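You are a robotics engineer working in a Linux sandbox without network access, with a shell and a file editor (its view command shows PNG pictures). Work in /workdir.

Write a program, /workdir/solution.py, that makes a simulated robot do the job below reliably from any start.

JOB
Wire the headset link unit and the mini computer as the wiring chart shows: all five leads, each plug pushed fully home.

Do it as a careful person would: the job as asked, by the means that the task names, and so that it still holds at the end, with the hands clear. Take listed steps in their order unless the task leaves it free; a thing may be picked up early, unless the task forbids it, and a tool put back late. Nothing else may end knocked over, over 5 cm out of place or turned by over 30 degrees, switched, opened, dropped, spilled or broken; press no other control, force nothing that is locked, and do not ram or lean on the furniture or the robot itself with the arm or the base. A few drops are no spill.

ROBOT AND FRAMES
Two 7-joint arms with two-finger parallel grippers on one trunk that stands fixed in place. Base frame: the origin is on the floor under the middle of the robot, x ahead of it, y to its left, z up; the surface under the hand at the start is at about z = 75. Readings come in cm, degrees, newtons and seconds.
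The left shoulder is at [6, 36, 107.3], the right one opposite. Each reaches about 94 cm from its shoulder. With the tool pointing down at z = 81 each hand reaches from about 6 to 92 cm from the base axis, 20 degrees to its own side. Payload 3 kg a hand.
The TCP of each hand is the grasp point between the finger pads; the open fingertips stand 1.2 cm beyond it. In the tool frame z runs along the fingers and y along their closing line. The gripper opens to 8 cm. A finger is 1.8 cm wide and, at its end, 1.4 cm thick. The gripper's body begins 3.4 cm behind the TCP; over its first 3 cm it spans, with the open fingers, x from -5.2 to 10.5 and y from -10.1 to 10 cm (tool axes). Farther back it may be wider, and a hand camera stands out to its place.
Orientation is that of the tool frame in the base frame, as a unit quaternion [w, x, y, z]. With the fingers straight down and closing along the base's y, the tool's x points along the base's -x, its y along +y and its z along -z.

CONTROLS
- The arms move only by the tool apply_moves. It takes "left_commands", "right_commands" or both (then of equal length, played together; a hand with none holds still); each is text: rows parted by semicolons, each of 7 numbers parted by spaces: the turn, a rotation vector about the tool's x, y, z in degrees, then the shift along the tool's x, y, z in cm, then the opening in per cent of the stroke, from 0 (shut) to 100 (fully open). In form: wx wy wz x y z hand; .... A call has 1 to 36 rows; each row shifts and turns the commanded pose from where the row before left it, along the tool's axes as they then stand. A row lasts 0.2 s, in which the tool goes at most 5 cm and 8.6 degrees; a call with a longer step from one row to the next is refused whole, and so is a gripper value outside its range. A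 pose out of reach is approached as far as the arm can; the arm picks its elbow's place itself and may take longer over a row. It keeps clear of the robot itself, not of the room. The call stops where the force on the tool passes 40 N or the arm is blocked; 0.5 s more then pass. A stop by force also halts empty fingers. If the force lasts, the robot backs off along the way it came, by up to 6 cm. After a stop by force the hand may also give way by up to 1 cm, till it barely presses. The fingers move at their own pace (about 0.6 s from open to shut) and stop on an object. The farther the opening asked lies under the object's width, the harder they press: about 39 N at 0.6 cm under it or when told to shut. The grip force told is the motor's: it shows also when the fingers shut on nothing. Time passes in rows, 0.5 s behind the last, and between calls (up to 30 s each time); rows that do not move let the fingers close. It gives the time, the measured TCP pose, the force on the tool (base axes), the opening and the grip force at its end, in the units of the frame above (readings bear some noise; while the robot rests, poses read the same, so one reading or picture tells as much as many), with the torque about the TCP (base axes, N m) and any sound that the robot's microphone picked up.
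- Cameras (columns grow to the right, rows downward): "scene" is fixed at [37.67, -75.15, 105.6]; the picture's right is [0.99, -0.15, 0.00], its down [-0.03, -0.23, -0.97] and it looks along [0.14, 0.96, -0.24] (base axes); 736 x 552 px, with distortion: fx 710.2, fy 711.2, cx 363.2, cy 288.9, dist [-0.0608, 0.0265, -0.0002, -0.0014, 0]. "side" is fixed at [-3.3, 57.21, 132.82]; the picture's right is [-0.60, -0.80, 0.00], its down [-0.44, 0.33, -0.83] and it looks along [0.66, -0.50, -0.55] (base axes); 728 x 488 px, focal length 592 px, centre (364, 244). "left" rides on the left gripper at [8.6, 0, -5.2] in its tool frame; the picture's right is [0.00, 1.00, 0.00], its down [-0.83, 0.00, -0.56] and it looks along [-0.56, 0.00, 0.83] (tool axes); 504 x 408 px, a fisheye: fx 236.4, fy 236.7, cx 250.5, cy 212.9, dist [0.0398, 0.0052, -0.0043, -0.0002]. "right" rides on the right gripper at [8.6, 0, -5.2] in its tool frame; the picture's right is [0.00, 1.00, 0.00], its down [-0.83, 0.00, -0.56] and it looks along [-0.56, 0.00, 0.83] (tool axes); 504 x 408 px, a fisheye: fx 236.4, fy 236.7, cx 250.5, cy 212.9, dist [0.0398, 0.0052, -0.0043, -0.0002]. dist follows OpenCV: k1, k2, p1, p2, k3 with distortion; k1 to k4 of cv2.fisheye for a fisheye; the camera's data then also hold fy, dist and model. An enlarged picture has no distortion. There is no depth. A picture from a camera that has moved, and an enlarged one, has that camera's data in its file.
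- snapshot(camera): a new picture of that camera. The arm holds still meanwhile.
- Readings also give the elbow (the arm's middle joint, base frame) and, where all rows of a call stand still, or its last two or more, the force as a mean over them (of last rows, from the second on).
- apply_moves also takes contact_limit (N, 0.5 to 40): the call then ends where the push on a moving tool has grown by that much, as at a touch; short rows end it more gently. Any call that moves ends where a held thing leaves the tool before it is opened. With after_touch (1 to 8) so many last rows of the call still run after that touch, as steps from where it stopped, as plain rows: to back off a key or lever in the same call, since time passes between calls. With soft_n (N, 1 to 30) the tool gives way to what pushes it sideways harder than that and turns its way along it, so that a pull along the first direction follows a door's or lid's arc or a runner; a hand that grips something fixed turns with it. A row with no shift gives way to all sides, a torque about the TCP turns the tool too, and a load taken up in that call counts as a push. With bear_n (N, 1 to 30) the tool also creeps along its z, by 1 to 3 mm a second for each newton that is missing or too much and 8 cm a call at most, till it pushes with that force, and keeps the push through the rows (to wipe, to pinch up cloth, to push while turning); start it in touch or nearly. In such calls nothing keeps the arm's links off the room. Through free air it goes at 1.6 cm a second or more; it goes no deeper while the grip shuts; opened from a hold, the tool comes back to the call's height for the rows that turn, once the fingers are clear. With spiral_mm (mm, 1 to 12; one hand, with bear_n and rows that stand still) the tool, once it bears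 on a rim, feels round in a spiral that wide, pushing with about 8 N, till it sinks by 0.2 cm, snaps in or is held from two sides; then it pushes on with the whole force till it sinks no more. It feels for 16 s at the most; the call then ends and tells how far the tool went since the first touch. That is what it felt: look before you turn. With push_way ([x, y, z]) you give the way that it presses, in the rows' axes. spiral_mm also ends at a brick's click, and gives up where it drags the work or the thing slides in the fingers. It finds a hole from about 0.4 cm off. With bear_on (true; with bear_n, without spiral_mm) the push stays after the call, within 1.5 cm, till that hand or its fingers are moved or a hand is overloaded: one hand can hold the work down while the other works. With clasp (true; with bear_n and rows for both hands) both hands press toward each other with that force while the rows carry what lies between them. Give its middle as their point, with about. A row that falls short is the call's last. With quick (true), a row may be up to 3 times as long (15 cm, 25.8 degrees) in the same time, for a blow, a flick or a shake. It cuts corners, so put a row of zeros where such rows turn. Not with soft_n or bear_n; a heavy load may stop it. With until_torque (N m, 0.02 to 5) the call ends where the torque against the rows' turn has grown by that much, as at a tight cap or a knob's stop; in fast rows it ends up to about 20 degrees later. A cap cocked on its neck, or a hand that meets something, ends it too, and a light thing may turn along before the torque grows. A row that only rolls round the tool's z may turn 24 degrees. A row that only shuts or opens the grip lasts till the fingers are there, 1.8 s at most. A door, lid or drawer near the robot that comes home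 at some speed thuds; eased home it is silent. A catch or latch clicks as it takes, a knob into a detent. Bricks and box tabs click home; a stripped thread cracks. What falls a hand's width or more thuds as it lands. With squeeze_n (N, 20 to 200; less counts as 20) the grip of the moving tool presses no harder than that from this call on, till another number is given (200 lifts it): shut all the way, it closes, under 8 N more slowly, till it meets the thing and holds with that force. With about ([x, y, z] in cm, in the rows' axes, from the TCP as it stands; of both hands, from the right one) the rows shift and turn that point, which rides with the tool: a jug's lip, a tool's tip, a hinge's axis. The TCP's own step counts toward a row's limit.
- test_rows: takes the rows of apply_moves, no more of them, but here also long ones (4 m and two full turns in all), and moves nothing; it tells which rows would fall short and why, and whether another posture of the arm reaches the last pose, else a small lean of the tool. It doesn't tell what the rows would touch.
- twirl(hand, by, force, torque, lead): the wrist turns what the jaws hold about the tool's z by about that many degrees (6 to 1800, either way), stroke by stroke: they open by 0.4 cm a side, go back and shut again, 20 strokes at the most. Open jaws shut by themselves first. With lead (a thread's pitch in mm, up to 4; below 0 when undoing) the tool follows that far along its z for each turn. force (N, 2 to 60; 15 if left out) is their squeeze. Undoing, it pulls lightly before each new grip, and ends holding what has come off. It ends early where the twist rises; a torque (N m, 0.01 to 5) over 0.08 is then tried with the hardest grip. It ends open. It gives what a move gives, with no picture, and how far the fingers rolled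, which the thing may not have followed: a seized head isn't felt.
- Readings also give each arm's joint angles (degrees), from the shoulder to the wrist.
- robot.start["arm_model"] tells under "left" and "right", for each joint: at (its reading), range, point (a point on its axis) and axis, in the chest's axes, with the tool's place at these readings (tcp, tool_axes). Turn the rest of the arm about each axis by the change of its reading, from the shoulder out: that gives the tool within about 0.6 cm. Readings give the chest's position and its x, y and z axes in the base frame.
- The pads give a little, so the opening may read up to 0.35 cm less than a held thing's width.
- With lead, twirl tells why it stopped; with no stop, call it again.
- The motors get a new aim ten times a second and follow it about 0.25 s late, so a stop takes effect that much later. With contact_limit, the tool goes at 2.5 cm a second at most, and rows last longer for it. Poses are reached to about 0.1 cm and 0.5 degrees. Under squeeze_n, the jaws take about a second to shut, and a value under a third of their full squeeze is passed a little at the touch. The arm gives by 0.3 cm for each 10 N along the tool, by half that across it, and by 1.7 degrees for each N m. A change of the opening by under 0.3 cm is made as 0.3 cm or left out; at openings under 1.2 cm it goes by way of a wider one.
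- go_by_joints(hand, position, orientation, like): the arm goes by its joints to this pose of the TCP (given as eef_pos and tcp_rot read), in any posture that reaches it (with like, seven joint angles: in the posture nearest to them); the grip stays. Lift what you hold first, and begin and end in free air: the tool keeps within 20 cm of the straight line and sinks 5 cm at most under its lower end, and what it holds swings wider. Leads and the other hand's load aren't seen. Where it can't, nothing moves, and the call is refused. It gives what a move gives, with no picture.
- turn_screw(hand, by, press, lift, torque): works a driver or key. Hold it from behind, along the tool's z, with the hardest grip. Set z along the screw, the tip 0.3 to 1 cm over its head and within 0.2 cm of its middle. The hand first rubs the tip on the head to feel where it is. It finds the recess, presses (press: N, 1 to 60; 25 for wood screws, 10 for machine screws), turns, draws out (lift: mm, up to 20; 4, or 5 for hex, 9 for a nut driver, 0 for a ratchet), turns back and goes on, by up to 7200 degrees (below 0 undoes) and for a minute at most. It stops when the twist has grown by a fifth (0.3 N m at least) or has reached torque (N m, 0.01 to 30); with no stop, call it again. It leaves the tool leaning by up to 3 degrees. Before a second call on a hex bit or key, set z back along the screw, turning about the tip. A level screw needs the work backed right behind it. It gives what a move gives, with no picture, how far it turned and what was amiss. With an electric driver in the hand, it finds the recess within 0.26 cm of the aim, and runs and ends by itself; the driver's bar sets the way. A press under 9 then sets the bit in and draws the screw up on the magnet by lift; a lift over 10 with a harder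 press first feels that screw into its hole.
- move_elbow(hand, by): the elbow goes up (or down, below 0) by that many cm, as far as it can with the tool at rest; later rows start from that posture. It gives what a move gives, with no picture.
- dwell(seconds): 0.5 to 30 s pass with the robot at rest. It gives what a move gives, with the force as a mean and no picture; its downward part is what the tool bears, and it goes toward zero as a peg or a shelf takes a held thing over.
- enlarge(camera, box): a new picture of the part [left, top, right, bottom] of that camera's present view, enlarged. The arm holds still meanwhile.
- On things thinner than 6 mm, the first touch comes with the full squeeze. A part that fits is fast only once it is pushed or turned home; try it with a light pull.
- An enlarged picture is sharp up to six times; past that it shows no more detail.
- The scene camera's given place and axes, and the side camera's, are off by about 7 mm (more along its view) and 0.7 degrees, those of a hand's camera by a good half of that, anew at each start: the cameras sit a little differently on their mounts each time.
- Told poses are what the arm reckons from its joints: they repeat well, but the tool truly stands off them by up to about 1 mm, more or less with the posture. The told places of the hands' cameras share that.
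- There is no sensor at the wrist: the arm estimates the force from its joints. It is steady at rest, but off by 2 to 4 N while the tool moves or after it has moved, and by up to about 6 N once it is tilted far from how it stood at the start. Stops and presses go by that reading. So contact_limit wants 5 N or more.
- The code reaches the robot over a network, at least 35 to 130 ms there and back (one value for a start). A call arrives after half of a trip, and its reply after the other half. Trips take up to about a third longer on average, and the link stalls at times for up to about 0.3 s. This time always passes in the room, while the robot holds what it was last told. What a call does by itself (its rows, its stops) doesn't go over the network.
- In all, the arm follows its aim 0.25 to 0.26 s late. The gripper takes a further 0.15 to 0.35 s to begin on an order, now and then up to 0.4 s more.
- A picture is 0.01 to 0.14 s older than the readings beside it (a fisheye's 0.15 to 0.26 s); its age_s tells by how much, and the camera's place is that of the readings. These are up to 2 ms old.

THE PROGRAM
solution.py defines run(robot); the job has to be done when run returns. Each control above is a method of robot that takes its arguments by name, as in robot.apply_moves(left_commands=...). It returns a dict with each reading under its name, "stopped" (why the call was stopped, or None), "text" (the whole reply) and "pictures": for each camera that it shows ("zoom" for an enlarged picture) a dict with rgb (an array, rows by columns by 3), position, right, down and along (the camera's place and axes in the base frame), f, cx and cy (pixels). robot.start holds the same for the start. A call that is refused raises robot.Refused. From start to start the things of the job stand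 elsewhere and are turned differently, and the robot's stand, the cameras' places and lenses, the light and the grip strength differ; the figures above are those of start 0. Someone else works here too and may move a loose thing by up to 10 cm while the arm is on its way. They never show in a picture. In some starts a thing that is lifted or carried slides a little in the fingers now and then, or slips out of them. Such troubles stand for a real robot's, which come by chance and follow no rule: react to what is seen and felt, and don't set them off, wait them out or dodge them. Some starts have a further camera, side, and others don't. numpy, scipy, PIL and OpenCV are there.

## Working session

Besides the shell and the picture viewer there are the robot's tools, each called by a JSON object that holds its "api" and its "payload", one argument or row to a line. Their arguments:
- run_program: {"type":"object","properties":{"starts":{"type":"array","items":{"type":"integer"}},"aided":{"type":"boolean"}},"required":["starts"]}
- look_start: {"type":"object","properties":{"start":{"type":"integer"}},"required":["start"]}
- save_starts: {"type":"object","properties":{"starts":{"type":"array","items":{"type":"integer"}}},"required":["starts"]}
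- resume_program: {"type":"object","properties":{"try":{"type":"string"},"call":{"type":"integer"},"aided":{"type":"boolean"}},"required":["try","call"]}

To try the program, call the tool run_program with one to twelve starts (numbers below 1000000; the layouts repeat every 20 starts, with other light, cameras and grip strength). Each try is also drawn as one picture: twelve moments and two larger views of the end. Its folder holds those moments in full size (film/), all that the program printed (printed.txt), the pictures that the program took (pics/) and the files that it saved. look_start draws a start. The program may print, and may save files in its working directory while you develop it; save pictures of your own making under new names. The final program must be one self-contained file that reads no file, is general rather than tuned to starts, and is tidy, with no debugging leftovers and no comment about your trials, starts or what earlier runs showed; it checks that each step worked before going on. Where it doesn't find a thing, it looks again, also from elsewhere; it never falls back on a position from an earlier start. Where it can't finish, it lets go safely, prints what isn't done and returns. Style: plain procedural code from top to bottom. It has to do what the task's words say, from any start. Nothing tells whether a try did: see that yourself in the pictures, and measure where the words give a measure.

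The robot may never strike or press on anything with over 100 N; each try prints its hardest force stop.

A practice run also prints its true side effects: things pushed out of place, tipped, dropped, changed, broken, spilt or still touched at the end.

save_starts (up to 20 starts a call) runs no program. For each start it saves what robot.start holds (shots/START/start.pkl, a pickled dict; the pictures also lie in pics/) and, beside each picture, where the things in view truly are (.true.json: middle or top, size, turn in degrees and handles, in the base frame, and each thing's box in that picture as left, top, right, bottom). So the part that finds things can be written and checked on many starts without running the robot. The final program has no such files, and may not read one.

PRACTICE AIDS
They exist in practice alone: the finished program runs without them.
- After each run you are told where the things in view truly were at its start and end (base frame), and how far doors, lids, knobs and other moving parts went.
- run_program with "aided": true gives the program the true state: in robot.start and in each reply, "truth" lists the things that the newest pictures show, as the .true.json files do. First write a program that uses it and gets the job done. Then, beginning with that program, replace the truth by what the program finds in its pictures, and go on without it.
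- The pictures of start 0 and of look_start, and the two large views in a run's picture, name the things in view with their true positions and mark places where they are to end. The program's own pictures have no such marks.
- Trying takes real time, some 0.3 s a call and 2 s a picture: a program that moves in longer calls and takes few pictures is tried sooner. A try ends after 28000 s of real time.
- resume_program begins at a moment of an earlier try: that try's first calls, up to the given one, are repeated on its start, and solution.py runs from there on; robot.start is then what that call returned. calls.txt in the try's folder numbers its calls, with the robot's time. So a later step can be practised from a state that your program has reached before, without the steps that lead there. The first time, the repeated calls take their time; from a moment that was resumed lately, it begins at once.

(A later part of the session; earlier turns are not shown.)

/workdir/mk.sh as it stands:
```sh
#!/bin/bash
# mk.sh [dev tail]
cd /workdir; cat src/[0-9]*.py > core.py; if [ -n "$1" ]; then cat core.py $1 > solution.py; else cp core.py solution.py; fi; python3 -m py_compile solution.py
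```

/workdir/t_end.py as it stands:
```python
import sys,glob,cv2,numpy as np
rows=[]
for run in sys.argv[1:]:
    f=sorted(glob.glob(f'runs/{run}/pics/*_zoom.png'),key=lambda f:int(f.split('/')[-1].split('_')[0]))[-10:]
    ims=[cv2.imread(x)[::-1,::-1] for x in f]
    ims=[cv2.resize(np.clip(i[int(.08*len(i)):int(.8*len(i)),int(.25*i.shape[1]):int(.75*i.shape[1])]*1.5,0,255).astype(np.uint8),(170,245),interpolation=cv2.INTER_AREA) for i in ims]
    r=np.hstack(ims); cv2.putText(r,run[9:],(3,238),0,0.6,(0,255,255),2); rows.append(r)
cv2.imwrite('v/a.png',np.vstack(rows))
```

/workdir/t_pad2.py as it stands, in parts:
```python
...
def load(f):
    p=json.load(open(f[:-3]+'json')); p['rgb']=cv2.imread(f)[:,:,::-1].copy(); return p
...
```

View /workdir/v/a.png

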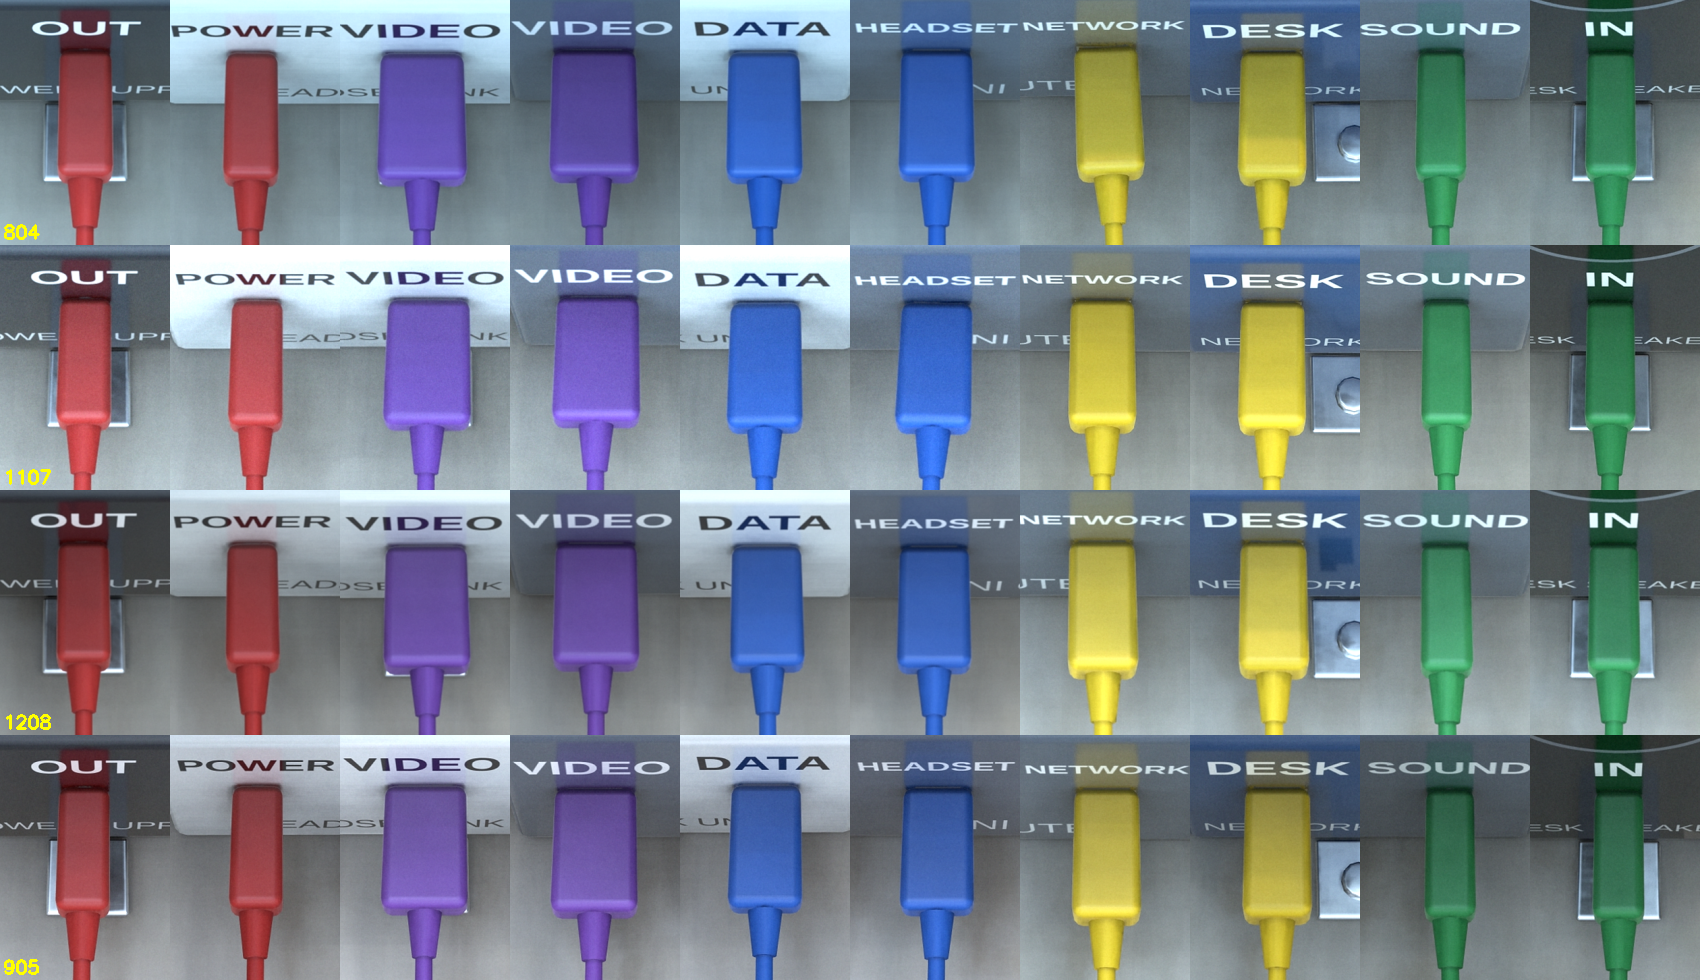

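View /workdir/runs/026_start804/film.png

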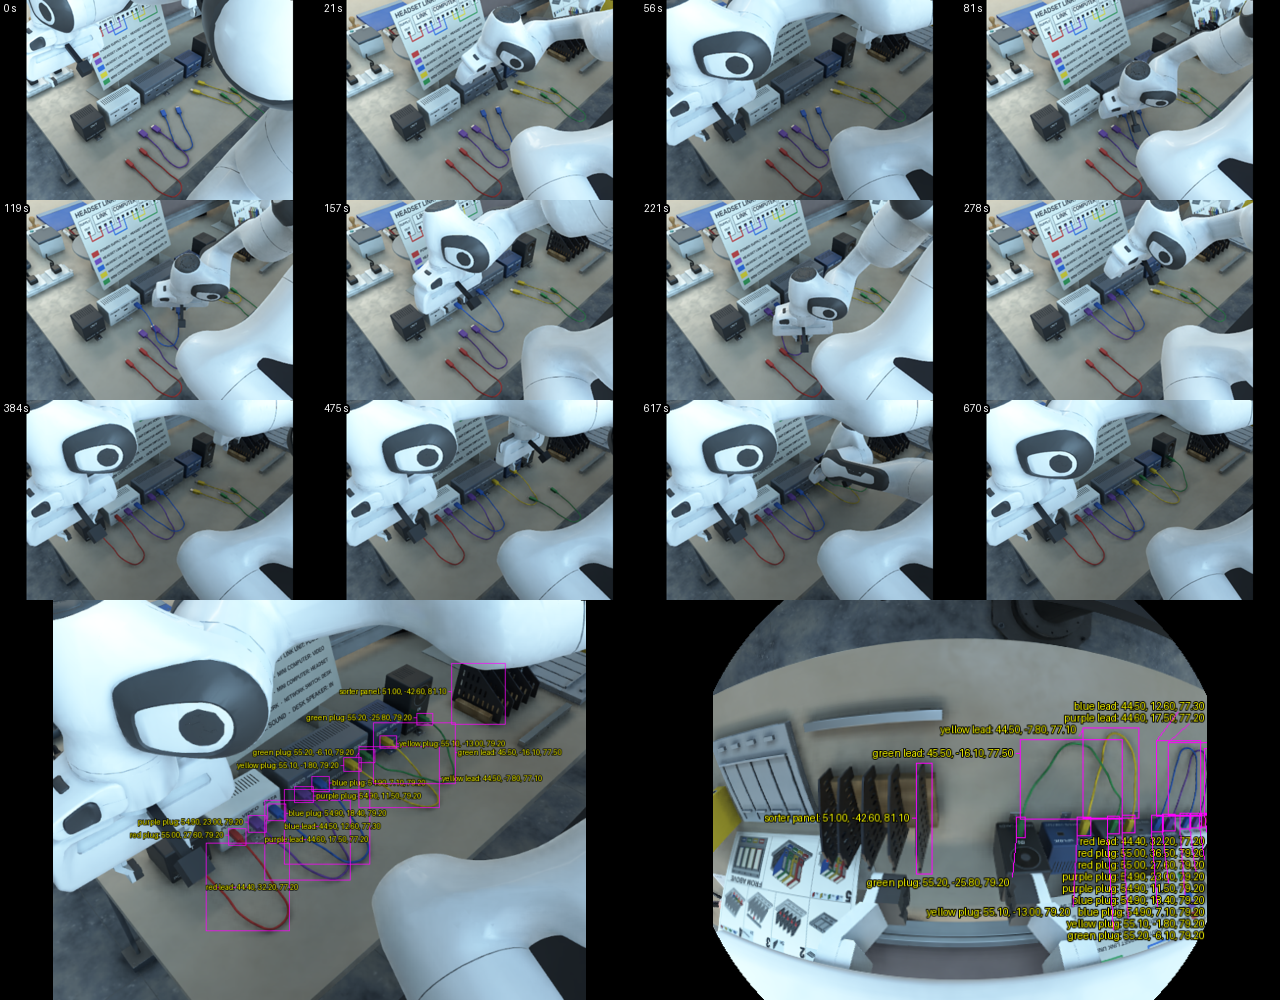

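{"api": "run_program", "payload": {
  "starts": [1410,1511,1612,1713,1814,1915,2016,2117,2218,2319]
}}

```text
start 1410: the program ran to its end; ended at 612 s after 429 calls; force stops 0; side effects: none; picture: runs/027_start1410/film.png
truly, at the start (base frame, cm): red lead middle [39.4, 39.8, 75.3]; red plug middle [50.7, 39.6, 75.6], turned -107.0 degrees; red plug middle [48.8, 33.7, 75.6], turned -107.0 degrees; purple lead middle [44.9, 18.2, 75.3]; purple plug middle [54.7, 23.8, 75.6], turned -76.0 degrees; purple plug middle [56.1, 17.7, 75.6], turned -74.0 degrees; blue lead middle [38.5, 12.1, 75.4]; blue plug middle [49.8, 10.9, 75.6], turned -112.0 degrees; blue plug middle [47.0, 5.0, 75.5], turned -114.0 degrees; yellow lead middle [45.5, 0.3, 75.3]; yellow plug middle [56.9, -1.1, 75.7], turned -113.0 degrees; yellow plug middle [54.5, -6.8, 75.7], turned -113.0 degrees; green lead middle [30.6, -16.0, 75.1]; green plug middle [41.1, -11.5, 75.6], turned -82.0 degrees; green plug middle [41.9, -17.6, 75.6], turned -82.0 degrees; wiring chart middle [83.9, 7.6, 92.8], turned -80.0 degrees
truly, at the end (base frame, cm): red lead middle [49.4, 32.1, 77.2]; red plug middle [59.9, 36.5, 79.2], turned -90.0 degrees; red plug middle [60.0, 27.6, 79.2], turned -90.0 degrees; purple lead middle [49.5, 17.3, 77.3]; purple plug middle [59.9, 23.0, 79.2], turned -90.0 degrees; purple plug middle [59.9, 11.5, 79.2], turned -90.0 degrees; blue lead middle [49.6, 12.6, 77.2]; blue plug middle [59.9, 18.4, 79.2], turned -90.0 degrees; blue plug middle [59.9, 7.1, 79.2], turned -90.0 degrees; yellow lead middle [49.6, -7.2, 77.1]; yellow plug middle [60.1, -1.7, 79.2], turned -90.0 degrees; yellow plug middle [60.2, -13.0, 79.2], turned -90.0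 degrees; green lead middle [50.4, -15.9, 77.4]; green plug middle [60.2, -6.1, 79.2], turned -90.0 degrees; green plug middle [60.2, -25.8, 79.2], turned -90.0 degrees; sorter panel middle [56.0, -42.6, 81.1], turned 0.0 degrees
All five leads are plugged home.

start 1511: the program ran to its end; ended at 557 s after 406 calls; force stops 0; side effects: none; picture: runs/027_start1511/film.png
truly, at the start (base frame, cm): red lead middle [44.8, 22.4, 75.3]; red plug middle [55.3, 26.5, 75.6], turned -84.0 degrees; red plug middle [55.9, 20.3, 75.6], turned -84.0 degrees; purple lead middle [40.1, 6.1, 75.3]; purple plug middle [50.1, 11.3, 75.6], turned -78.0 degrees; purple plug middle [51.3, 5.3, 75.6], turned -78.0 degrees; blue lead middle [48.1, -4.8, 75.3]; blue plug middle [58.7, -1.1, 75.5], turned -87.0 degrees; blue plug middle [59.0, -7.3, 75.5], turned -87.0 degrees; yellow lead middle [45.3, -19.1, 75.3]; yellow plug middle [55.0, -13.2, 75.7], turned -74.0 degrees; yellow plug middle [56.7, -19.1, 75.7], turned -74.0 degrees; green lead middle [44.7, -31.1, 75.3]; green plug middle [54.2, -24.7, 75.6], turned -72.0 degrees; green plug middle [56.1, -30.6, 75.6], turned -72.0 degrees; sorter panel middle [61.0, -52.6, 81.1], turned 0.0 degrees
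truly, at the end (base frame, cm): red lead middle [54.4, 22.0, 77.3]; red plug middle [64.9, 26.5, 79.2], turned -90.0 degrees; red plug middle [65.0, 17.6, 79.2], turned -90.0 degrees; purple lead middle [54.6, 7.4, 77.2]; purple plug middle [64.9, 13.0, 79.2], turned -90.0 degrees; purple plug middle [64.9, 1.5, 79.2], turned -90.0 degrees; blue lead middle [54.5, 2.7, 77.4]; blue plug middle [64.9, 8.4, 79.2], turned -90.0 degrees; blue plug middle [64.9, -2.9, 79.2], turned -91.0 degrees; yellow lead middle [54.6, -17.3, 77.1]; yellow plug middle [65.2, -11.7, 79.2], turned -90.0 degrees; yellow plug middle [65.2, -23.0, 79.2], turned -90.0 degrees; green lead middle [55.4, -25.9, 77.5]; green plug middle [65.2, -16.1, 79.2], turned -90.0 degrees; green plug middle [65.2, -35.8, 79.2], turned -90.0 degrees; sorter panel middle [61.0, -52.6, 81.1], turned 0.0 degrees
All five leads are plugged home.

start 1612: the program ran to its end; ended at 603 s after 436 calls; force stops 0; side effects: none; picture: runs/027_start1612/film.png
truly, at the start (base frame, cm): red lead middle [41.6, 39.3, 75.3]; red plug middle [52.5, 42.2, 75.6], turned -91.0 degrees; red plug middle [52.4, 36.0, 75.6], turned -91.0 degrees; purple lead middle [37.5, 16.4, 75.2]; purple plug middle [44.7, 25.0, 75.6], turned -56.0 degrees; purple plug middle [48.1, 19.9, 75.6], turned -56.0 degrees; blue lead middle [50.0, 17.5, 75.4]; blue plug middle [61.0, 18.0, 75.5], turned -102.0 degrees; blue plug middle [59.7, 12.0, 75.5], turned -102.0 degrees; yellow lead middle [42.6, -3.7, 75.3]; yellow plug middle [50.5, 4.6, 75.7], turned -59.0 degrees; yellow plug middle [53.6, -0.7, 75.7], turned -59.0 degrees; green lead middle [40.5, -15.6, 75.3]; green plug middle [51.8, -13.4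, 75.6], turned -95.0 degrees; green plug middle [51.3, -19.6, 75.6], turned -95.0 degrees; sorter panel middle [61.0, -37.6, 81.1], turned 0.0 degrees
truly, at the end (base frame, cm): red lead middle [54.4, 37.0, 77.2]; red plug middle [65.0, 41.5, 79.2], turned -90.0 degrees; red plug middle [65.0, 32.6, 79.2], turned -90.0 degrees; purple lead middle [54.8, 23.4, 77.2]; purple plug middle [64.9, 28.0, 79.1], turned -90.0 degrees; purple plug middle [64.9, 16.5, 79.2], turned -90.0 degrees; blue lead middle [54.6, 18.0, 77.1]; blue plug middle [64.9, 23.4, 79.2], turned -90.0 degrees; blue plug middle [64.9, 12.1, 79.2], turned -90.0 degrees; yellow lead middle [54.5, -2.3, 77.2]; yellow plug middle [65.1, 3.3, 79.2], turned -90.0 degrees; yellow plug middle [65.2, -8.0, 79.2], turned -90.0 degrees; green lead middle [55.4, -10.9, 77.5]; green plug middle [65.2, -1.1, 79.2], turned -90.0 degrees; green plug middle [65.2, -20.8, 79.2], turned -90.0 degrees; sorter panel middle [61.0, -37.6, 81.1], turned 0.0 degrees
All five leads are plugged home.

start 1713: the program ran to its end; ended at 601 s after 441 calls; force stops 0; side effects: none; picture: runs/027_start1713/film.png
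truly, at the start (base frame, cm): red lead middle [41.5, 39.6, 75.2]; red plug middle [52.4, 36.9, 75.6], turned -120.0 degrees; red plug middle [49.3, 31.5, 75.6], turned -120.0 degrees; purple lead middle [44.8, 15.6, 75.2]; purple plug middle [55.3, 19.7, 75.6], turned -85.0 degrees; purple plug middle [55.7, 13.6, 75.6], turned -88.0 degrees; blue lead middle [52.0, 15.0, 75.5]; blue plug middle [64.0, 15.1, 75.5], turned -103.0 degrees; blue plug middle [60.8, 9.2, 75.5], turned -102.0 degrees; yellow lead middle [51.4, 4.3, 75.3]; yellow plug middle [62.7, 2.7, 75.7], turned -114.0 degrees; yellow plug middle [60.2, -2.9, 75.7], turned -114.0 degrees; green lead middle [42.8, -15.5, 75.2]; green plug middle [53.1, -10.4, 75.6], turned -79.0 degrees; green plug middle [54.3, -16.5, 75.6], turned -79.0 degrees; sorter panel middle [66.0, -37.7, 81.1], turned 0.0 degrees
truly, at the end (base frame, cm): red lead middle [59.4, 37.1, 77.2]; red plug middle [70.0, 41.5, 79.2], turned -90.0 degrees; red plug middle [70.0, 32.6, 79.2], turned -90.0 degrees; purple lead middle [59.5, 22.2, 77.3]; purple plug middle [69.9, 28.0, 79.2], turned -90.0 degrees; purple plug middle [69.9, 16.5, 79.2], turned -90.0 degrees; blue lead middle [59.6, 17.7, 77.2]; blue plug middle [69.9, 23.4, 79.2], turned -90.0 degrees; blue plug middle [69.9, 12.1, 79.2], turned -90.0 degrees; yellow lead middle [59.6, -2.3, 77.1]; yellow plug middle [70.1, 3.3, 79.2], turned -90.0 degrees; yellow plug middle [70.1, -8.0, 79.2], turned -90.0 degrees; green lead middle [60.4, -10.9, 77.5]; green plug middle [70.2, -1.1, 79.2], turned -90.0 degrees; green plug middle [70.2, -20.8, 79.2], turned -90.0 degrees; sorter panel middle [66.0, -37.7, 81.1], turned 0.0 degrees
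All five leads are plugged home.

start 1814: the program ran to its end; ended at 631 s after 454 calls; force stops 0; side effects: none; picture: runs/027_start1814/film.png
truly, at the start (base frame, cm): red lead middle [40.1, 28.7, 75.3]; red plug middle [51.3, 28.7, 75.6], turned -106.0 degrees; red plug middle [49.6, 22.8, 75.6], turned -106.0 degrees; purple lead middle [35.7, 2.4, 75.3]; purple plug middle [43.1, 10.8, 75.6], turned -58.0 degrees; purple plug middle [46.4, 5.6, 75.6], turned -58.0 degrees; blue lead middle [44.0, -3.4, 75.3]; blue plug middle [55.2, -2.1, 75.5], turned -100.0 degrees; blue plug middle [54.1, -8.2, 75.5], turned -100.0 degrees; yellow lead middle [34.3, -9.5, 75.3]; yellow plug middle [45.7, -9.1, 75.7], turned -104.0 degrees; yellow plug middle [44.2, -15.1, 75.7], turned -104.0 degrees; green lead middle [36.4, -35.3, 75.3]; green plug middle [43.8, -26.6, 75.6], turned -56.0 degrees; green plug middle [47.3, -31.7, 75.6], turned -56.0 degrees; sorter panel middle [56.0, -52.7, 81.1], turned 0.0 degrees
truly, at the end (base frame, cm): red lead middle [49.4, 22.0, 77.2]; red plug middle [60.0, 26.5, 79.2], turned -90.0 degrees; red plug middle [60.0, 17.6, 79.2], turned -90.0 degrees; purple lead middle [49.6, 7.3, 77.2]; purple plug middle [59.9, 13.0, 79.2], turned -90.0 degrees; purple plug middle [59.9, 1.5, 79.2], turned -90.0 degrees; blue lead middle [49.5, 2.7, 77.3]; blue plug middle [59.9, 8.4, 79.2], turned -90.0 degrees; blue plug middle [59.9, -2.9, 79.2], turned -89.0 degrees; yellow lead middle [49.6, -17.3, 77.1]; yellow plug middle [60.1, -11.7, 79.2], turned -90.0 degrees; yellow plug middle [60.1, -23.0, 79.2], turned -90.0 degrees; green lead middle [50.4, -25.9, 77.5]; green plug middle [60.2, -16.1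, 79.2], turned -90.0 degrees; green plug middle [60.2, -35.8, 79.2], turned -90.0 degrees; sorter panel middle [56.0, -52.7, 81.1], turned 0.0 degrees
All five leads are plugged home.

start 1915: the program ran to its end; ended at 732 s after 528 calls; force stops 0; side effects: none; picture: runs/027_start1915/film.png
truly, at the start (base frame, cm): red lead middle [38.1, 19.6, 75.3]; red plug middle [45.2, 28.3, 75.6], turned -56.0 degrees; red plug middle [48.7, 23.2, 75.6], turned -55.0 degrees; purple lead middle [33.9, 13.8, 75.4]; purple plug middle [45.1, 15.4, 75.6], turned -99.0 degrees; purple plug middle [44.0, 9.3, 75.6], turned -94.0 degrees; blue lead middle [39.6, -6.9, 75.3]; blue plug middle [49.0, -0.8, 75.5], turned -73.0 degrees; blue plug middle [50.8, -6.8, 75.5], turned -74.0 degrees; yellow lead middle [30.3, -13.5, 75.6]; yellow plug middle [38.4, -5.8, 75.7], turned -63.0 degrees; yellow plug middle [41.6, -11.0, 75.7], turned -65.0 degrees; green lead middle [27.9, -18.8, 75.2]; green plug middle [39.3, -21.5, 75.6], turned -118.0 degrees; green plug middle [35.8, -26.8, 75.6], turned -119.0 degrees; wiring chart middle [76.8, 2.6, 92.8], turned -92.0 degrees
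truly, at the end (base frame, cm): red lead middle [44.4, 27.1, 77.2]; red plug middle [55.0, 31.5, 79.2], turned -90.0 degrees; red plug middle [55.0, 22.6, 79.2], turned -90.0 degrees; purple lead middle [44.6, 12.3, 77.1]; purple plug middle [54.9, 18.0, 79.2], turned -90.0 degrees; purple plug middle [54.9, 6.5, 79.2], turned -90.0 degrees; blue lead middle [45.5, 4.4, 77.2]; blue plug middle [54.9, 13.3, 79.2], turned -88.0 degrees; blue plug middle [54.9, 2.0, 79.2], turned -88.0 degrees; yellow lead middle [44.5, -12.2, 77.2]; yellow plug middle [55.1, -6.7, 79.2], turned -90.0 degrees; yellow plug middle [55.1, -18.0, 79.2], turned -90.0 degrees; green lead middle [45.4, -20.9, 77.5]; green plug middle [55.2, -11.1, 79.2], turned -90.0 degrees; green plug middle [55.2, -30.8, 79.2], turned -90.0 degrees; sorter panel middle [51.0, -47.7, 81.1], turned 0.0 degrees
All five leads are plugged home.

start 2016: the program ran to its end; ended at 702 s after 499 calls; force stops 0; side effects: none; picture: runs/027_start2016/film.png
truly, at the start (base frame, cm): red lead middle [39.2, 26.2, 75.3]; red plug middle [49.9, 22.6, 75.6], turned -125.0 degrees; red plug middle [46.3, 17.5, 75.6], turned -125.0 degrees; purple lead middle [43.8, 14.0, 75.3]; purple plug middle [54.6, 10.8, 75.6], turned -122.0 degrees; purple plug middle [51.2, 5.6, 75.6], turned -123.0 degrees; blue lead middle [47.6, 1.9, 75.2]; blue plug middle [59.1, 3.8, 75.5], turned -110.0 degrees; blue plug middle [57.0, -2.1, 75.5], turned -110.0 degrees; yellow lead middle [52.3, -11.8, 75.3]; yellow plug middle [63.0, -15.7, 75.7], turned -125.0 degrees; yellow plug middle [59.4, -20.7, 75.7], turned -125.0 degrees; green lead middle [42.0, -37.2, 75.3]; green plug middle [49.2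, -28.3, 75.6], turned -55.0 degrees; green plug middle [52.8, -33.4, 75.6], turned -55.0 degrees; wiring chart middle [87.9, 0.1, 92.8], turned -83.0 degrees
truly, at the end (base frame, cm): red lead middle [54.4, 22.1, 77.2]; red plug middle [65.0, 26.5, 79.2], turned -90.0 degrees; red plug middle [65.0, 17.6, 79.2], turned -90.0 degrees; purple lead middle [54.5, 7.2, 77.3]; purple plug middle [64.9, 13.0, 79.2], turned -90.0 degrees; purple plug middle [64.9, 1.5, 79.2], turned -90.0 degrees; blue lead middle [55.0, 1.0, 77.2]; blue plug middle [64.9, 8.4, 79.2], turned -90.0 degrees; blue plug middle [64.9, -2.9, 79.2], turned -91.0 degrees; yellow lead middle [54.5, -17.4, 77.1]; yellow plug middle [65.1, -11.7, 79.2], turned -90.0 degrees; yellow plug middle [65.1, -23.0, 79.2], turned -90.0 degrees; green lead middle [55.3, -25.9, 77.5]; green plug middle [65.2, -16.1, 79.2], turned -90.0 degrees; green plug middle [65.2, -35.8, 79.2], turned -90.0 degrees; sorter panel middle [61.0, -52.7, 81.1], turned 0.0 degrees
All five leads are plugged home.

start 2117: the program ran to its end; ended at 597 s after 432 calls; force stops 0; side effects: none; picture: runs/027_start2117/film.png
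truly, at the start (base frame, cm): red lead middle [42.2, 30.3, 75.3]; red plug middle [53.4, 30.8, 75.6], turned -103.0 degrees; red plug middle [52.0, 24.8, 75.6], turned -103.0 degrees; purple lead middle [32.7, 20.8, 75.2]; purple plug middle [43.8, 19.6, 75.6], turned -112.0 degrees; purple plug middle [41.5, 13.8, 75.6], turned -112.0 degrees; blue lead middle [38.1, 4.2, 75.3]; blue plug middle [48.9, 7.2, 75.5], turned -91.0 degrees; blue plug middle [48.9, 1.0, 75.5], turned -91.0 degrees; yellow lead middle [40.2, -9.3, 75.3]; yellow plug middle [51.6, -9.3, 75.7], turned -106.0 degrees; yellow plug middle [50.0, -15.2, 75.7], turned -106.0 degrees; green lead middle [44.7, -22.8, 75.3]; green plug middle [56.1, -23.3, 75.6], turned -108.0 degrees; green plug middle [54.2, -29.2, 75.6], turned -108.0 degrees; wiring chart middle [81.0, 4.5, 92.8], turned -93.0 degrees
truly, at the end (base frame, cm): red lead middle [49.4, 27.0, 77.2]; red plug middle [60.0, 31.5, 79.2], turned -90.0 degrees; red plug middle [60.0, 22.6, 79.2], turned -90.0 degrees; purple lead middle [49.5, 12.2, 77.3]; purple plug middle [59.9, 18.0, 79.2], turned -90.0 degrees; purple plug middle [59.9, 6.5, 79.2], turned -90.0 degrees; blue lead middle [49.6, 7.7, 77.2]; blue plug middle [59.9, 13.4, 79.2], turned -89.0 degrees; blue plug middle [59.9, 2.1, 79.2], turned -90.0 degrees; yellow lead middle [49.5, -12.4, 77.1]; yellow plug middle [60.1, -6.7, 79.2], turned -90.0 degrees; yellow plug middle [60.1, -18.0, 79.2], turned -90.0 degrees; green lead middle [50.4, -20.9, 77.6]; green plug middle [60.2, -11.1, 79.2], turned -90.0 degrees; green plug middle [60.2, -30.8, 79.3], turned -90.0 degrees; sorter panel middle [56.0, -47.7, 81.1], turned 0.0 degrees
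All five leads are plugged home.

start 2218: the program ran to its end; ended at 541 s after 403 calls; force stops 0; side effects: none; picture: runs/027_start2218/film.png
truly, at the start (base frame, cm): red lead middle [36.9, 34.3, 75.3]; red plug middle [48.1, 33.4, 75.6], turned -111.0 degrees; red plug middle [46.0, 27.6, 75.6], turned -111.0 degrees; purple lead middle [27.5, 12.4, 75.2]; purple plug middle [36.1, 19.5, 75.6], turned -67.0 degrees; purple plug middle [38.6, 13.8, 75.6], turned -67.0 degrees; blue lead middle [34.9, -0.6, 75.3]; blue plug middle [44.9, 4.6, 75.5], turned -79.0 degrees; blue plug middle [46.1, -1.5, 75.5], turned -79.0 degrees; yellow lead middle [35.4, -12.5, 75.3]; yellow plug middle [44.2, -7.7, 75.7], turned -61.0 degrees; yellow plug middle [47.3, -13.1, 75.7], turned -61.0 degrees; green lead middle [26.6, -17.4, 75.2]; green plug middle [38.0, -18.5, 75.6], turned -111.0 degrees; green plug middle [35.8, -24.3, 75.6], turned -111.0 degrees; sorter panel middle [51.0, -47.6, 81.1], turned 0.0 degrees
truly, at the end (base frame, cm): red lead middle [44.4, 27.0, 77.2]; red plug middle [55.0, 31.5, 79.2], turned -90.0 degrees; red plug middle [55.0, 22.6, 79.2], turned -90.0 degrees; purple lead middle [44.5, 12.2, 77.4]; purple plug middle [54.9, 18.0, 79.2], turned -90.0 degrees; purple plug middle [54.9, 6.5, 79.2], turned -90.0 degrees; blue lead middle [44.6, 7.8, 77.2]; blue plug middle [54.9, 13.4, 79.2], turned -90.0 degrees; blue plug middle [54.9, 2.1, 79.2], turned -90.0 degrees; yellow lead middle [45.0, -10.1, 77.1]; yellow plug middle [55.1, -6.7, 79.2], turned -90.0 degrees; yellow plug middle [55.1, -18.0, 79.2], turned -90.0 degrees; green lead middle [45.4, -20.9, 77.3]; green plug middle [55.2, -11.1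, 79.2], turned -90.0 degrees; green plug middle [55.2, -30.8, 79.2], turned -90.0 degrees; sorter panel middle [51.0, -47.6, 81.1], turned 0.0 degrees
All five leads are plugged home.

start 2319: the program ran to its end; ended at 584 s after 427 calls; force stops 0; side effects: none; picture: runs/027_start2319/film.png
truly, at the start (base frame, cm): red lead middle [41.7, 17.6, 75.3]; red plug middle [48.1, 26.4, 75.6], turned -52.0 degrees; red plug middle [52.6, 21.7, 75.7], turned -60.0 degrees; purple lead middle [43.5, 14.9, 75.5]; purple plug middle [54.6, 13.3, 75.6], turned -115.0 degrees; purple plug middle [52.0, 7.6, 75.6], turned -114.0 degrees; blue lead middle [50.3, -5.1, 75.3]; blue plug middle [58.8, 0.3, 75.5], turned -57.0 degrees; blue plug middle [62.1, -4.9, 75.5], turned -57.0 degrees; yellow lead middle [35.7, -14.3, 75.1]; yellow plug middle [45.9, -9.3, 75.7], turned -80.0 degrees; yellow plug middle [47.0, -15.4, 75.7], turned -80.0 degrees; green lead middle [46.8, -36.1, 75.3]; green plug middle [55.1, -28.1, 75.6], turned -62.0 degrees; green plug middle [58.0, -33.6, 75.6], turned -62.0 degrees; wiring chart middle [86.0, 0.9, 92.8], turned -93.0 degrees
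truly, at the end (base frame, cm): red lead middle [54.7, 20.5, 77.2]; red plug middle [65.0, 26.5, 79.2], turned -90.0 degrees; red plug middle [65.0, 17.6, 79.2], turned -90.0 degrees; purple lead middle [55.2, 10.2, 77.9]; purple plug middle [64.9, 13.0, 79.2], turned -90.0 degrees; purple plug middle [64.9, 1.5, 79.2], turned -91.0 degrees; blue lead middle [54.9, 4.8, 77.2]; blue plug middle [64.9, 8.4, 79.2], turned -90.0 degrees; blue plug middle [64.9, -2.9, 79.2], turned -90.0 degrees; yellow lead middle [54.6, -17.4, 77.1]; yellow plug middle [65.1, -11.7, 79.2], turned -90.0 degrees; yellow plug middle [65.2, -23.0, 79.2], turned -90.0 degrees; green lead middle [55.4, -25.9, 77.5]; green plug middle [65.2, -16.1, 79.2], turned -90.0 degrees; green plug middle [65.2, -35.8, 79.2], turned -90.0 degrees; sorter panel middle [61.0, -52.6, 81.1], turned 0.0 degrees
All five leads are plugged home.
```

```bash
cd /workdir && cat > t_seq.py <<'E'
import glob,json,re,sys,numpy as np
for run in sorted(glob.glob('runs/02[67]_*'),key=lambda r:int(r.split('start')[1])):
    L=[l.split() for l in open(run+'/calls.txt') if l.split() and l.split()[0].isdigit()]
    calls=[k for k,l in enumerate(L) if l[-1]=='enlarge']
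    F=sorted(glob.glob(run+'/pics/*_zoom.json'),key=lambda f:int(f.split('/')[-1].split('_')[0]))
    seq=[]
    for k,f in zip(calls,F):
        j=json.load(open(f)); z=j['position'][2]-75
        seq.append(('S' if abs(z-27)<0.7 else 'I' if abs(z-25)<0.7 else 'x',z,k,j))
    first=next(i for i,s in enumerate(seq) if ''.join(t[0] for t in seq[i:i+3])=='SSS' and i>12)
    out='';prev=None;last=None
    for i,(c,z,k,j) in enumerate(seq[first:]):
        if c=='x': c='N' if prev=='S' else 'H'
        if c=='S' and prev=='S':
            n=sum(l[-1]=='apply_moves' for l in L[last:k])
            if n>=8: out+='D'
        out+=c; prev=c; last=k
    out=out.replace('SSS','s').replace('I'*10,'[check]').replace('sNH','.')
    print(run[9:].ljust(6),out)
E
python3 t_seq.py; python3 t_end.py 027_start1915 027_start2016 027_start1612 027_start2319
```

```text
start400 s..s..s..s..s..s[check]
start501 s.s..ss.s.sD.s..ssN..s[check]
start602 s..ss..s.sDsD.s..s..s[check]
start703 s..s..s..s..s..s[check]sNs[check]sNsNs[check]
start804 s..s.sD.s..s.H.ssN.sD.Hs[check]
start905 s..s.sD.Hs..s..s..s[check]sNsNs[check]sNs[check]
start1006 s..s..s..s..s.H.s[check]
start1107 s..ss..ssD.sDsD.s...ssD..s[check]
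start1208 s..s..s.sD.s..s..s[check]
start1309 s..sss..s..s..s..Hs[check]
start1410 s..s..ss..s.sD.s..s[check]
start1511 s..s.H.s..s..s..s[check]
start1612 s..s..s.sD.s..s..s[check]
start1713 s..ss..HssD..s..s..s[check]
start1814 s..s..s..s..s..s[check]sNs[check]
start1915 s..s..s..s.sDsDsD.s..s[check]sNsNs[check]
start2016 sss..s..s..s..s..s[check]sNssNs[check]
start2117 s..s..s.sNsNsN.s..s..s[check]
start2218 s..s..s..s..s..s[check]
start2319 s..s..s.sD.s..s..s[check]
```

View /workdir/v/a.png

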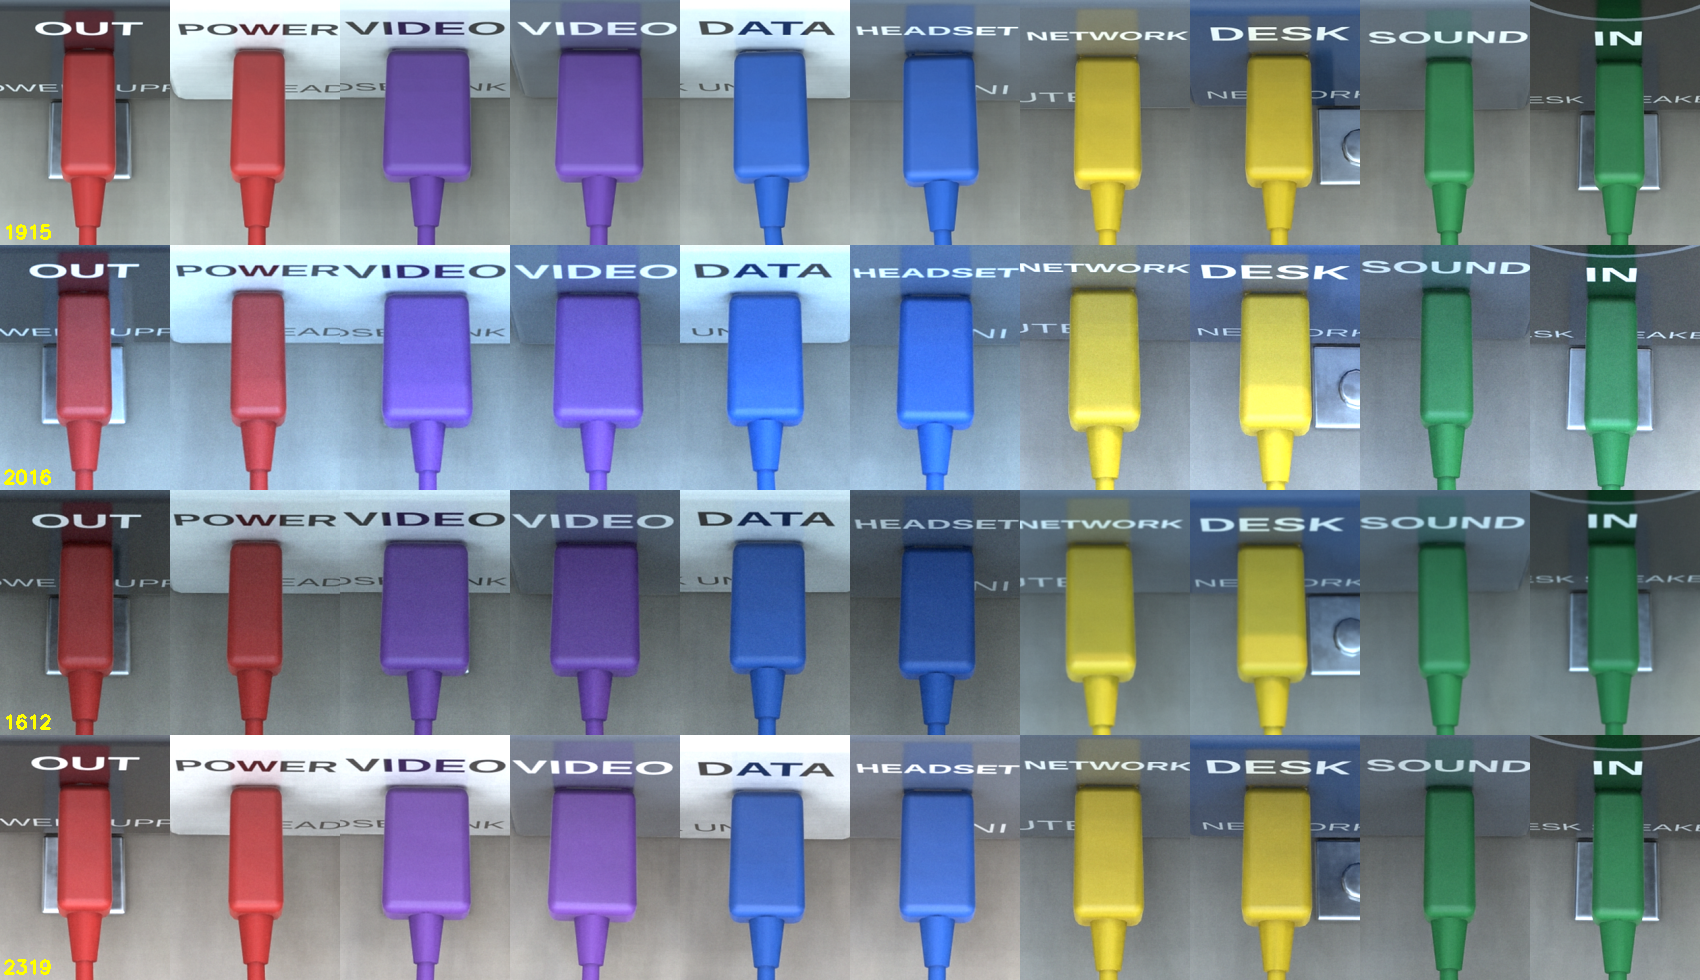

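```bash
cd /workdir && cat > t_ev.py <<'E'
import glob,json,sys,numpy as np,cv2
def seq(run):
    L=[l.split() for l in open(f'runs/{run}/calls.txt') if l.split() and l.split()[0].isdigit()]
    calls=[k for k,l in enumerate(L) if l[-1]=='enlarge']
    F=sorted(glob.glob(f'runs/{run}/pics/*_zoom.json'),key=lambda f:int(f.split('/')[-1].split('_')[0]))
    s=[]
    for k,f in zip(calls,F):
        z=json.load(open(f))['position'][2]-75; s.append(['S' if abs(z-27)<0.7 else 'I' if abs(z-25)<0.7 else 'x',k,f[:-4]+'png',L[k][1]])
    first=next(i for i in range(13,99) if ''.join(t[0] for t in s[i:i+3])=='SSS'); s=s[first:]
    for i,t in enumerate(s):
        if t[0]=='x': t[0]='N' if s[i-1][0]=='S' else 'H'
    return s
def tile(t,run):
    im=cv2.resize(np.clip(cv2.imread(t[2])[::-1,::-1]*1.5,0,255).astype(np.uint8),(280,280),interpolation=cv2.INTER_AREA); cv2.putText(im,f'{run[9:]} {t[0]} #{t[1]+1} {t[3]}s',(3,15),0,0.5,(0,255,255),1); return im
ims=[]
for run in ('027_start2117','026_start501','026_start804'):
    s=seq(run)
    for i,t in enumerate(s):
        if t[0]=='N' and s[i+1][0]!='H': ims.append(tile(t,run)); print(run,t[1],'calls to next survey',s[i+1][1]-t[1])
run='026_start1107'; H=[t for t in seq(run) if t[0]=='H']; ims+=[tile(t,run) for t in H[6:]]
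while len(ims)%5: ims.append(ims[0]*0)
cv2.imwrite('v/a.png',np.vstack([np.hstack(ims[k:k+5]) for k in range(0,len(ims),5)]))
E
python3 t_ev.py
```

```text
027_start2117 214 calls to next survey 4
027_start2117 225 calls to next survey 6
027_start2117 238 calls to next survey 4
026_start501 356 calls to next survey 8
026_start804 347 calls to next survey 5
```

View /workdir/v/a.png

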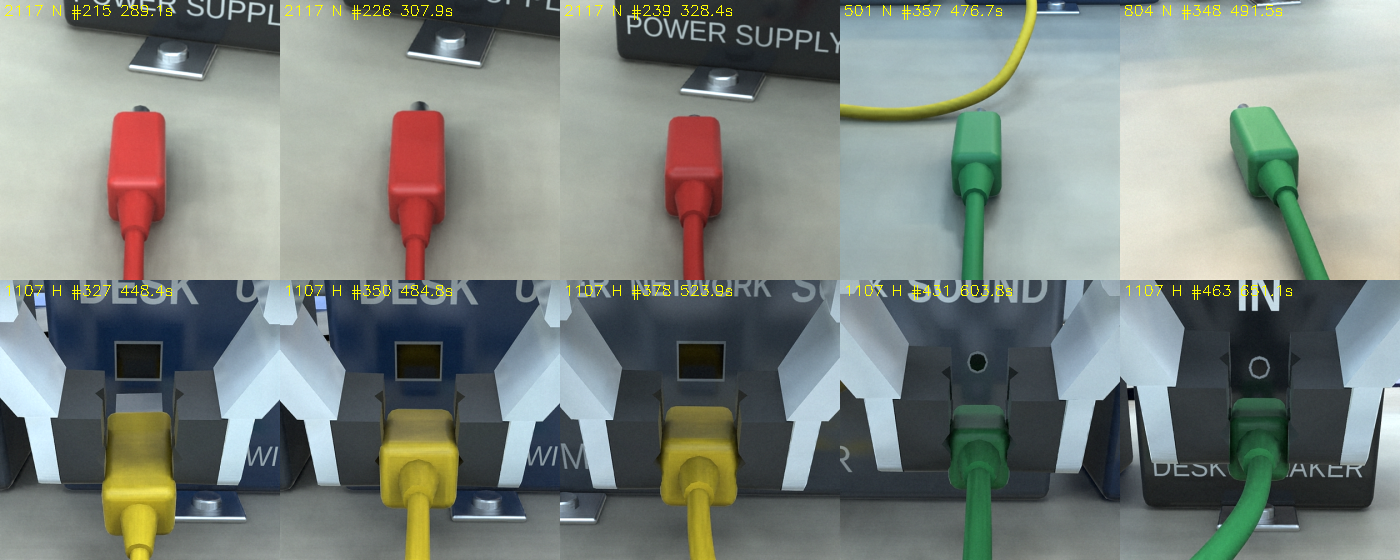

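```bash
cd /workdir && cp solution.py sol_final1.py && ./mk.sh dev2.py
```

```text
(no output)
```

{"api": "run_program", "payload": {
  "starts": [2117,804,501]
}}

```text
start 2117: the program ran to its end; ended at 539 s after 399 calls; force stops 0; side effects: none; picture: runs/028_start2117/film.png
truly, at the start (base frame, cm): red lead middle [42.2, 30.3, 75.3]; red plug middle [53.4, 30.8, 75.6], turned -103.0 degrees; red plug middle [52.0, 24.8, 75.6], turned -103.0 degrees; purple lead middle [32.7, 20.8, 75.2]; purple plug middle [43.8, 19.6, 75.6], turned -112.0 degrees; purple plug middle [41.5, 13.8, 75.6], turned -112.0 degrees; blue lead middle [38.1, 4.2, 75.3]; blue plug middle [48.9, 7.2, 75.5], turned -91.0 degrees; blue plug middle [48.9, 1.0, 75.5], turned -91.0 degrees; yellow lead middle [40.2, -9.3, 75.3]; yellow plug middle [51.6, -9.3, 75.7], turned -106.0 degrees; yellow plug middle [50.0, -15.2, 75.7], turned -106.0 degrees; green lead middle [44.7, -22.8, 75.3]; green plug middle [56.1, -23.3, 75.6], turned -108.0 degrees; green plug middle [54.2, -29.2, 75.6], turned -108.0 degrees; wiring chart middle [81.0, 4.5, 92.8], turned -93.0 degrees
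truly, at the end (base frame, cm): red lead middle [49.4, 27.0, 77.3]; red plug middle [60.0, 31.5, 79.2], turned -90.0 degrees; red plug middle [60.0, 22.6, 79.2], turned -90.0 degrees; purple lead middle [49.5, 12.2, 77.3]; purple plug middle [59.9, 18.0, 79.2], turned -90.0 degrees; purple plug middle [59.9, 6.5, 79.2], turned -90.0 degrees; blue lead middle [49.6, 7.7, 77.2]; blue plug middle [59.9, 13.4, 79.2], turned -89.0 degrees; blue plug middle [59.9, 2.1, 79.2], turned -90.0 degrees; yellow lead middle [49.5, -12.4, 77.1]; yellow plug middle [60.1, -6.7, 79.2], turned -90.0 degrees; yellow plug middle [60.1, -18.0, 79.2], turned -90.0 degrees; green lead middle [50.4, -20.9, 77.5]; green plug middle [60.2, -11.1, 79.2], turned -90.0 degrees; green plug middle [60.2, -30.8, 79.2], turned -90.0 degrees; sorter panel middle [56.0, -47.7, 81.1], turned 0.0 degrees
All five leads are plugged home.

start 804: the program ran to its end; ended at 683 s after 484 calls; force stops 0; side effects: none; picture: runs/028_start804/film.png
truly, at the start (base frame, cm): red lead middle [28.8, 31.2, 75.2]; red plug middle [39.4, 35.1, 75.6], turned -86.0 degrees; red plug middle [39.8, 28.9, 75.6], turned -86.0 degrees; purple lead middle [34.1, 21.8, 75.4]; purple plug middle [45.7, 23.9, 75.6], turned -87.0 degrees; purple plug middle [44.1, 19.1, 75.6], turned -86.0 degrees; blue lead middle [37.0, 14.1, 75.3]; blue plug middle [48.0, 11.7, 75.5], turned -114.0 degrees; blue plug middle [45.0, 6.4, 75.5], turned -120.0 degrees; yellow lead middle [38.5, -13.8, 75.3]; yellow plug middle [47.5, -6.8, 75.7], turned -68.0 degrees; yellow plug middle [49.8, -12.6, 75.7], turned -68.0 degrees; green lead middle [27.0, -15.4, 75.2]; green plug middle [38.4, -13.6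, 75.7], turned -94.0 degrees; green plug middle [37.5, -19.5, 75.6], turned -96.0 degrees; wiring chart middle [76.1, 4.9, 92.8], turned -82.0 degrees
truly, at the end (base frame, cm): red lead middle [44.4, 32.1, 77.2]; red plug middle [54.9, 36.5, 79.2], turned -90.0 degrees; red plug middle [55.0, 27.6, 79.2], turned -90.0 degrees; purple lead middle [44.6, 17.4, 77.2]; purple plug middle [54.9, 23.0, 79.2], turned -90.0 degrees; purple plug middle [54.9, 11.5, 79.2], turned -90.0 degrees; blue lead middle [44.5, 12.7, 77.3]; blue plug middle [54.9, 18.4, 79.2], turned -90.0 degrees; blue plug middle [54.9, 7.1, 79.2], turned -90.0 degrees; yellow lead middle [44.6, -7.7, 77.1]; yellow plug middle [55.1, -1.7, 79.2], turned -89.0 degrees; yellow plug middle [55.1, -13.0, 79.2], turned -90.0 degrees; green lead middle [45.5, -16.0, 77.5]; green plug middle [55.2, -6.1, 79.2], turned -90.0 degrees; green plug middle [55.2, -25.8, 79.2], turned -90.0 degrees; sorter panel middle [51.0, -42.6, 81.1], turned 0.0 degrees
All five leads are plugged home.

start 501: the program ran to its end; ended at 599 s after 445 calls; force stops 0; side effects: none; picture: runs/028_start501/film.png
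truly, at the start (base frame, cm): red lead middle [49.7, 19.6, 75.3]; red plug middle [59.0, 25.8, 75.6], turned -73.0 degrees; red plug middle [60.9, 19.9, 75.6], turned -73.0 degrees; purple lead middle [44.5, 9.9, 75.3]; purple plug middle [54.7, 14.6, 75.6], turned -81.0 degrees; purple plug middle [55.6, 8.5, 75.6], turned -81.0 degrees; blue lead middle [50.9, -7.9, 75.3]; blue plug middle [58.7, 0.2, 75.5], turned -60.0 degrees; blue plug middle [61.8, -5.1, 75.5], turned -60.0 degrees; yellow lead middle [53.0, -19.5, 75.3]; yellow plug middle [60.4, -11.5, 75.7], turned -60.0 degrees; yellow plug middle [63.5, -16.9, 75.7], turned -60.0 degrees; green lead middle [35.4, -19.3, 75.1]; green plug middle [46.3, -15.9, 75.6], turned -89.0 degrees; green plug middle [46.5, -22.1, 75.6], turned -89.0 degrees; sorter panel middle [61.0, -52.6, 81.1], turned 0.0 degrees
truly, at the end (base frame, cm): red lead middle [54.4, 22.0, 77.2]; red plug middle [65.0, 26.5, 79.2], turned -89.0 degrees; red plug middle [65.0, 17.6, 79.2], turned -90.0 degrees; purple lead middle [54.5, 7.4, 77.3]; purple plug middle [64.9, 13.0, 79.2], turned -90.0 degrees; purple plug middle [64.9, 1.5, 79.2], turned -90.0 degrees; blue lead middle [54.6, 2.6, 77.1]; blue plug middle [64.9, 8.4, 79.2], turned -90.0 degrees; blue plug middle [64.9, -2.9, 79.2], turned -90.0 degrees; yellow lead middle [55.0, -17.3, 77.0]; yellow plug middle [65.1, -11.7, 79.2], turned -90.0 degrees; yellow plug middle [65.2, -23.0, 79.2], turned -90.0 degrees; green lead middle [55.4, -25.9, 77.3]; green plug middle [65.2, -16.1, 79.2], turned -90.0 degrees; green plug middle [65.2, -35.8, 79.2], turned -90.0 degrees; sorter panel middle [61.0, -52.6, 81.1], turned 0.0 degrees
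All five leads are plugged home.
```

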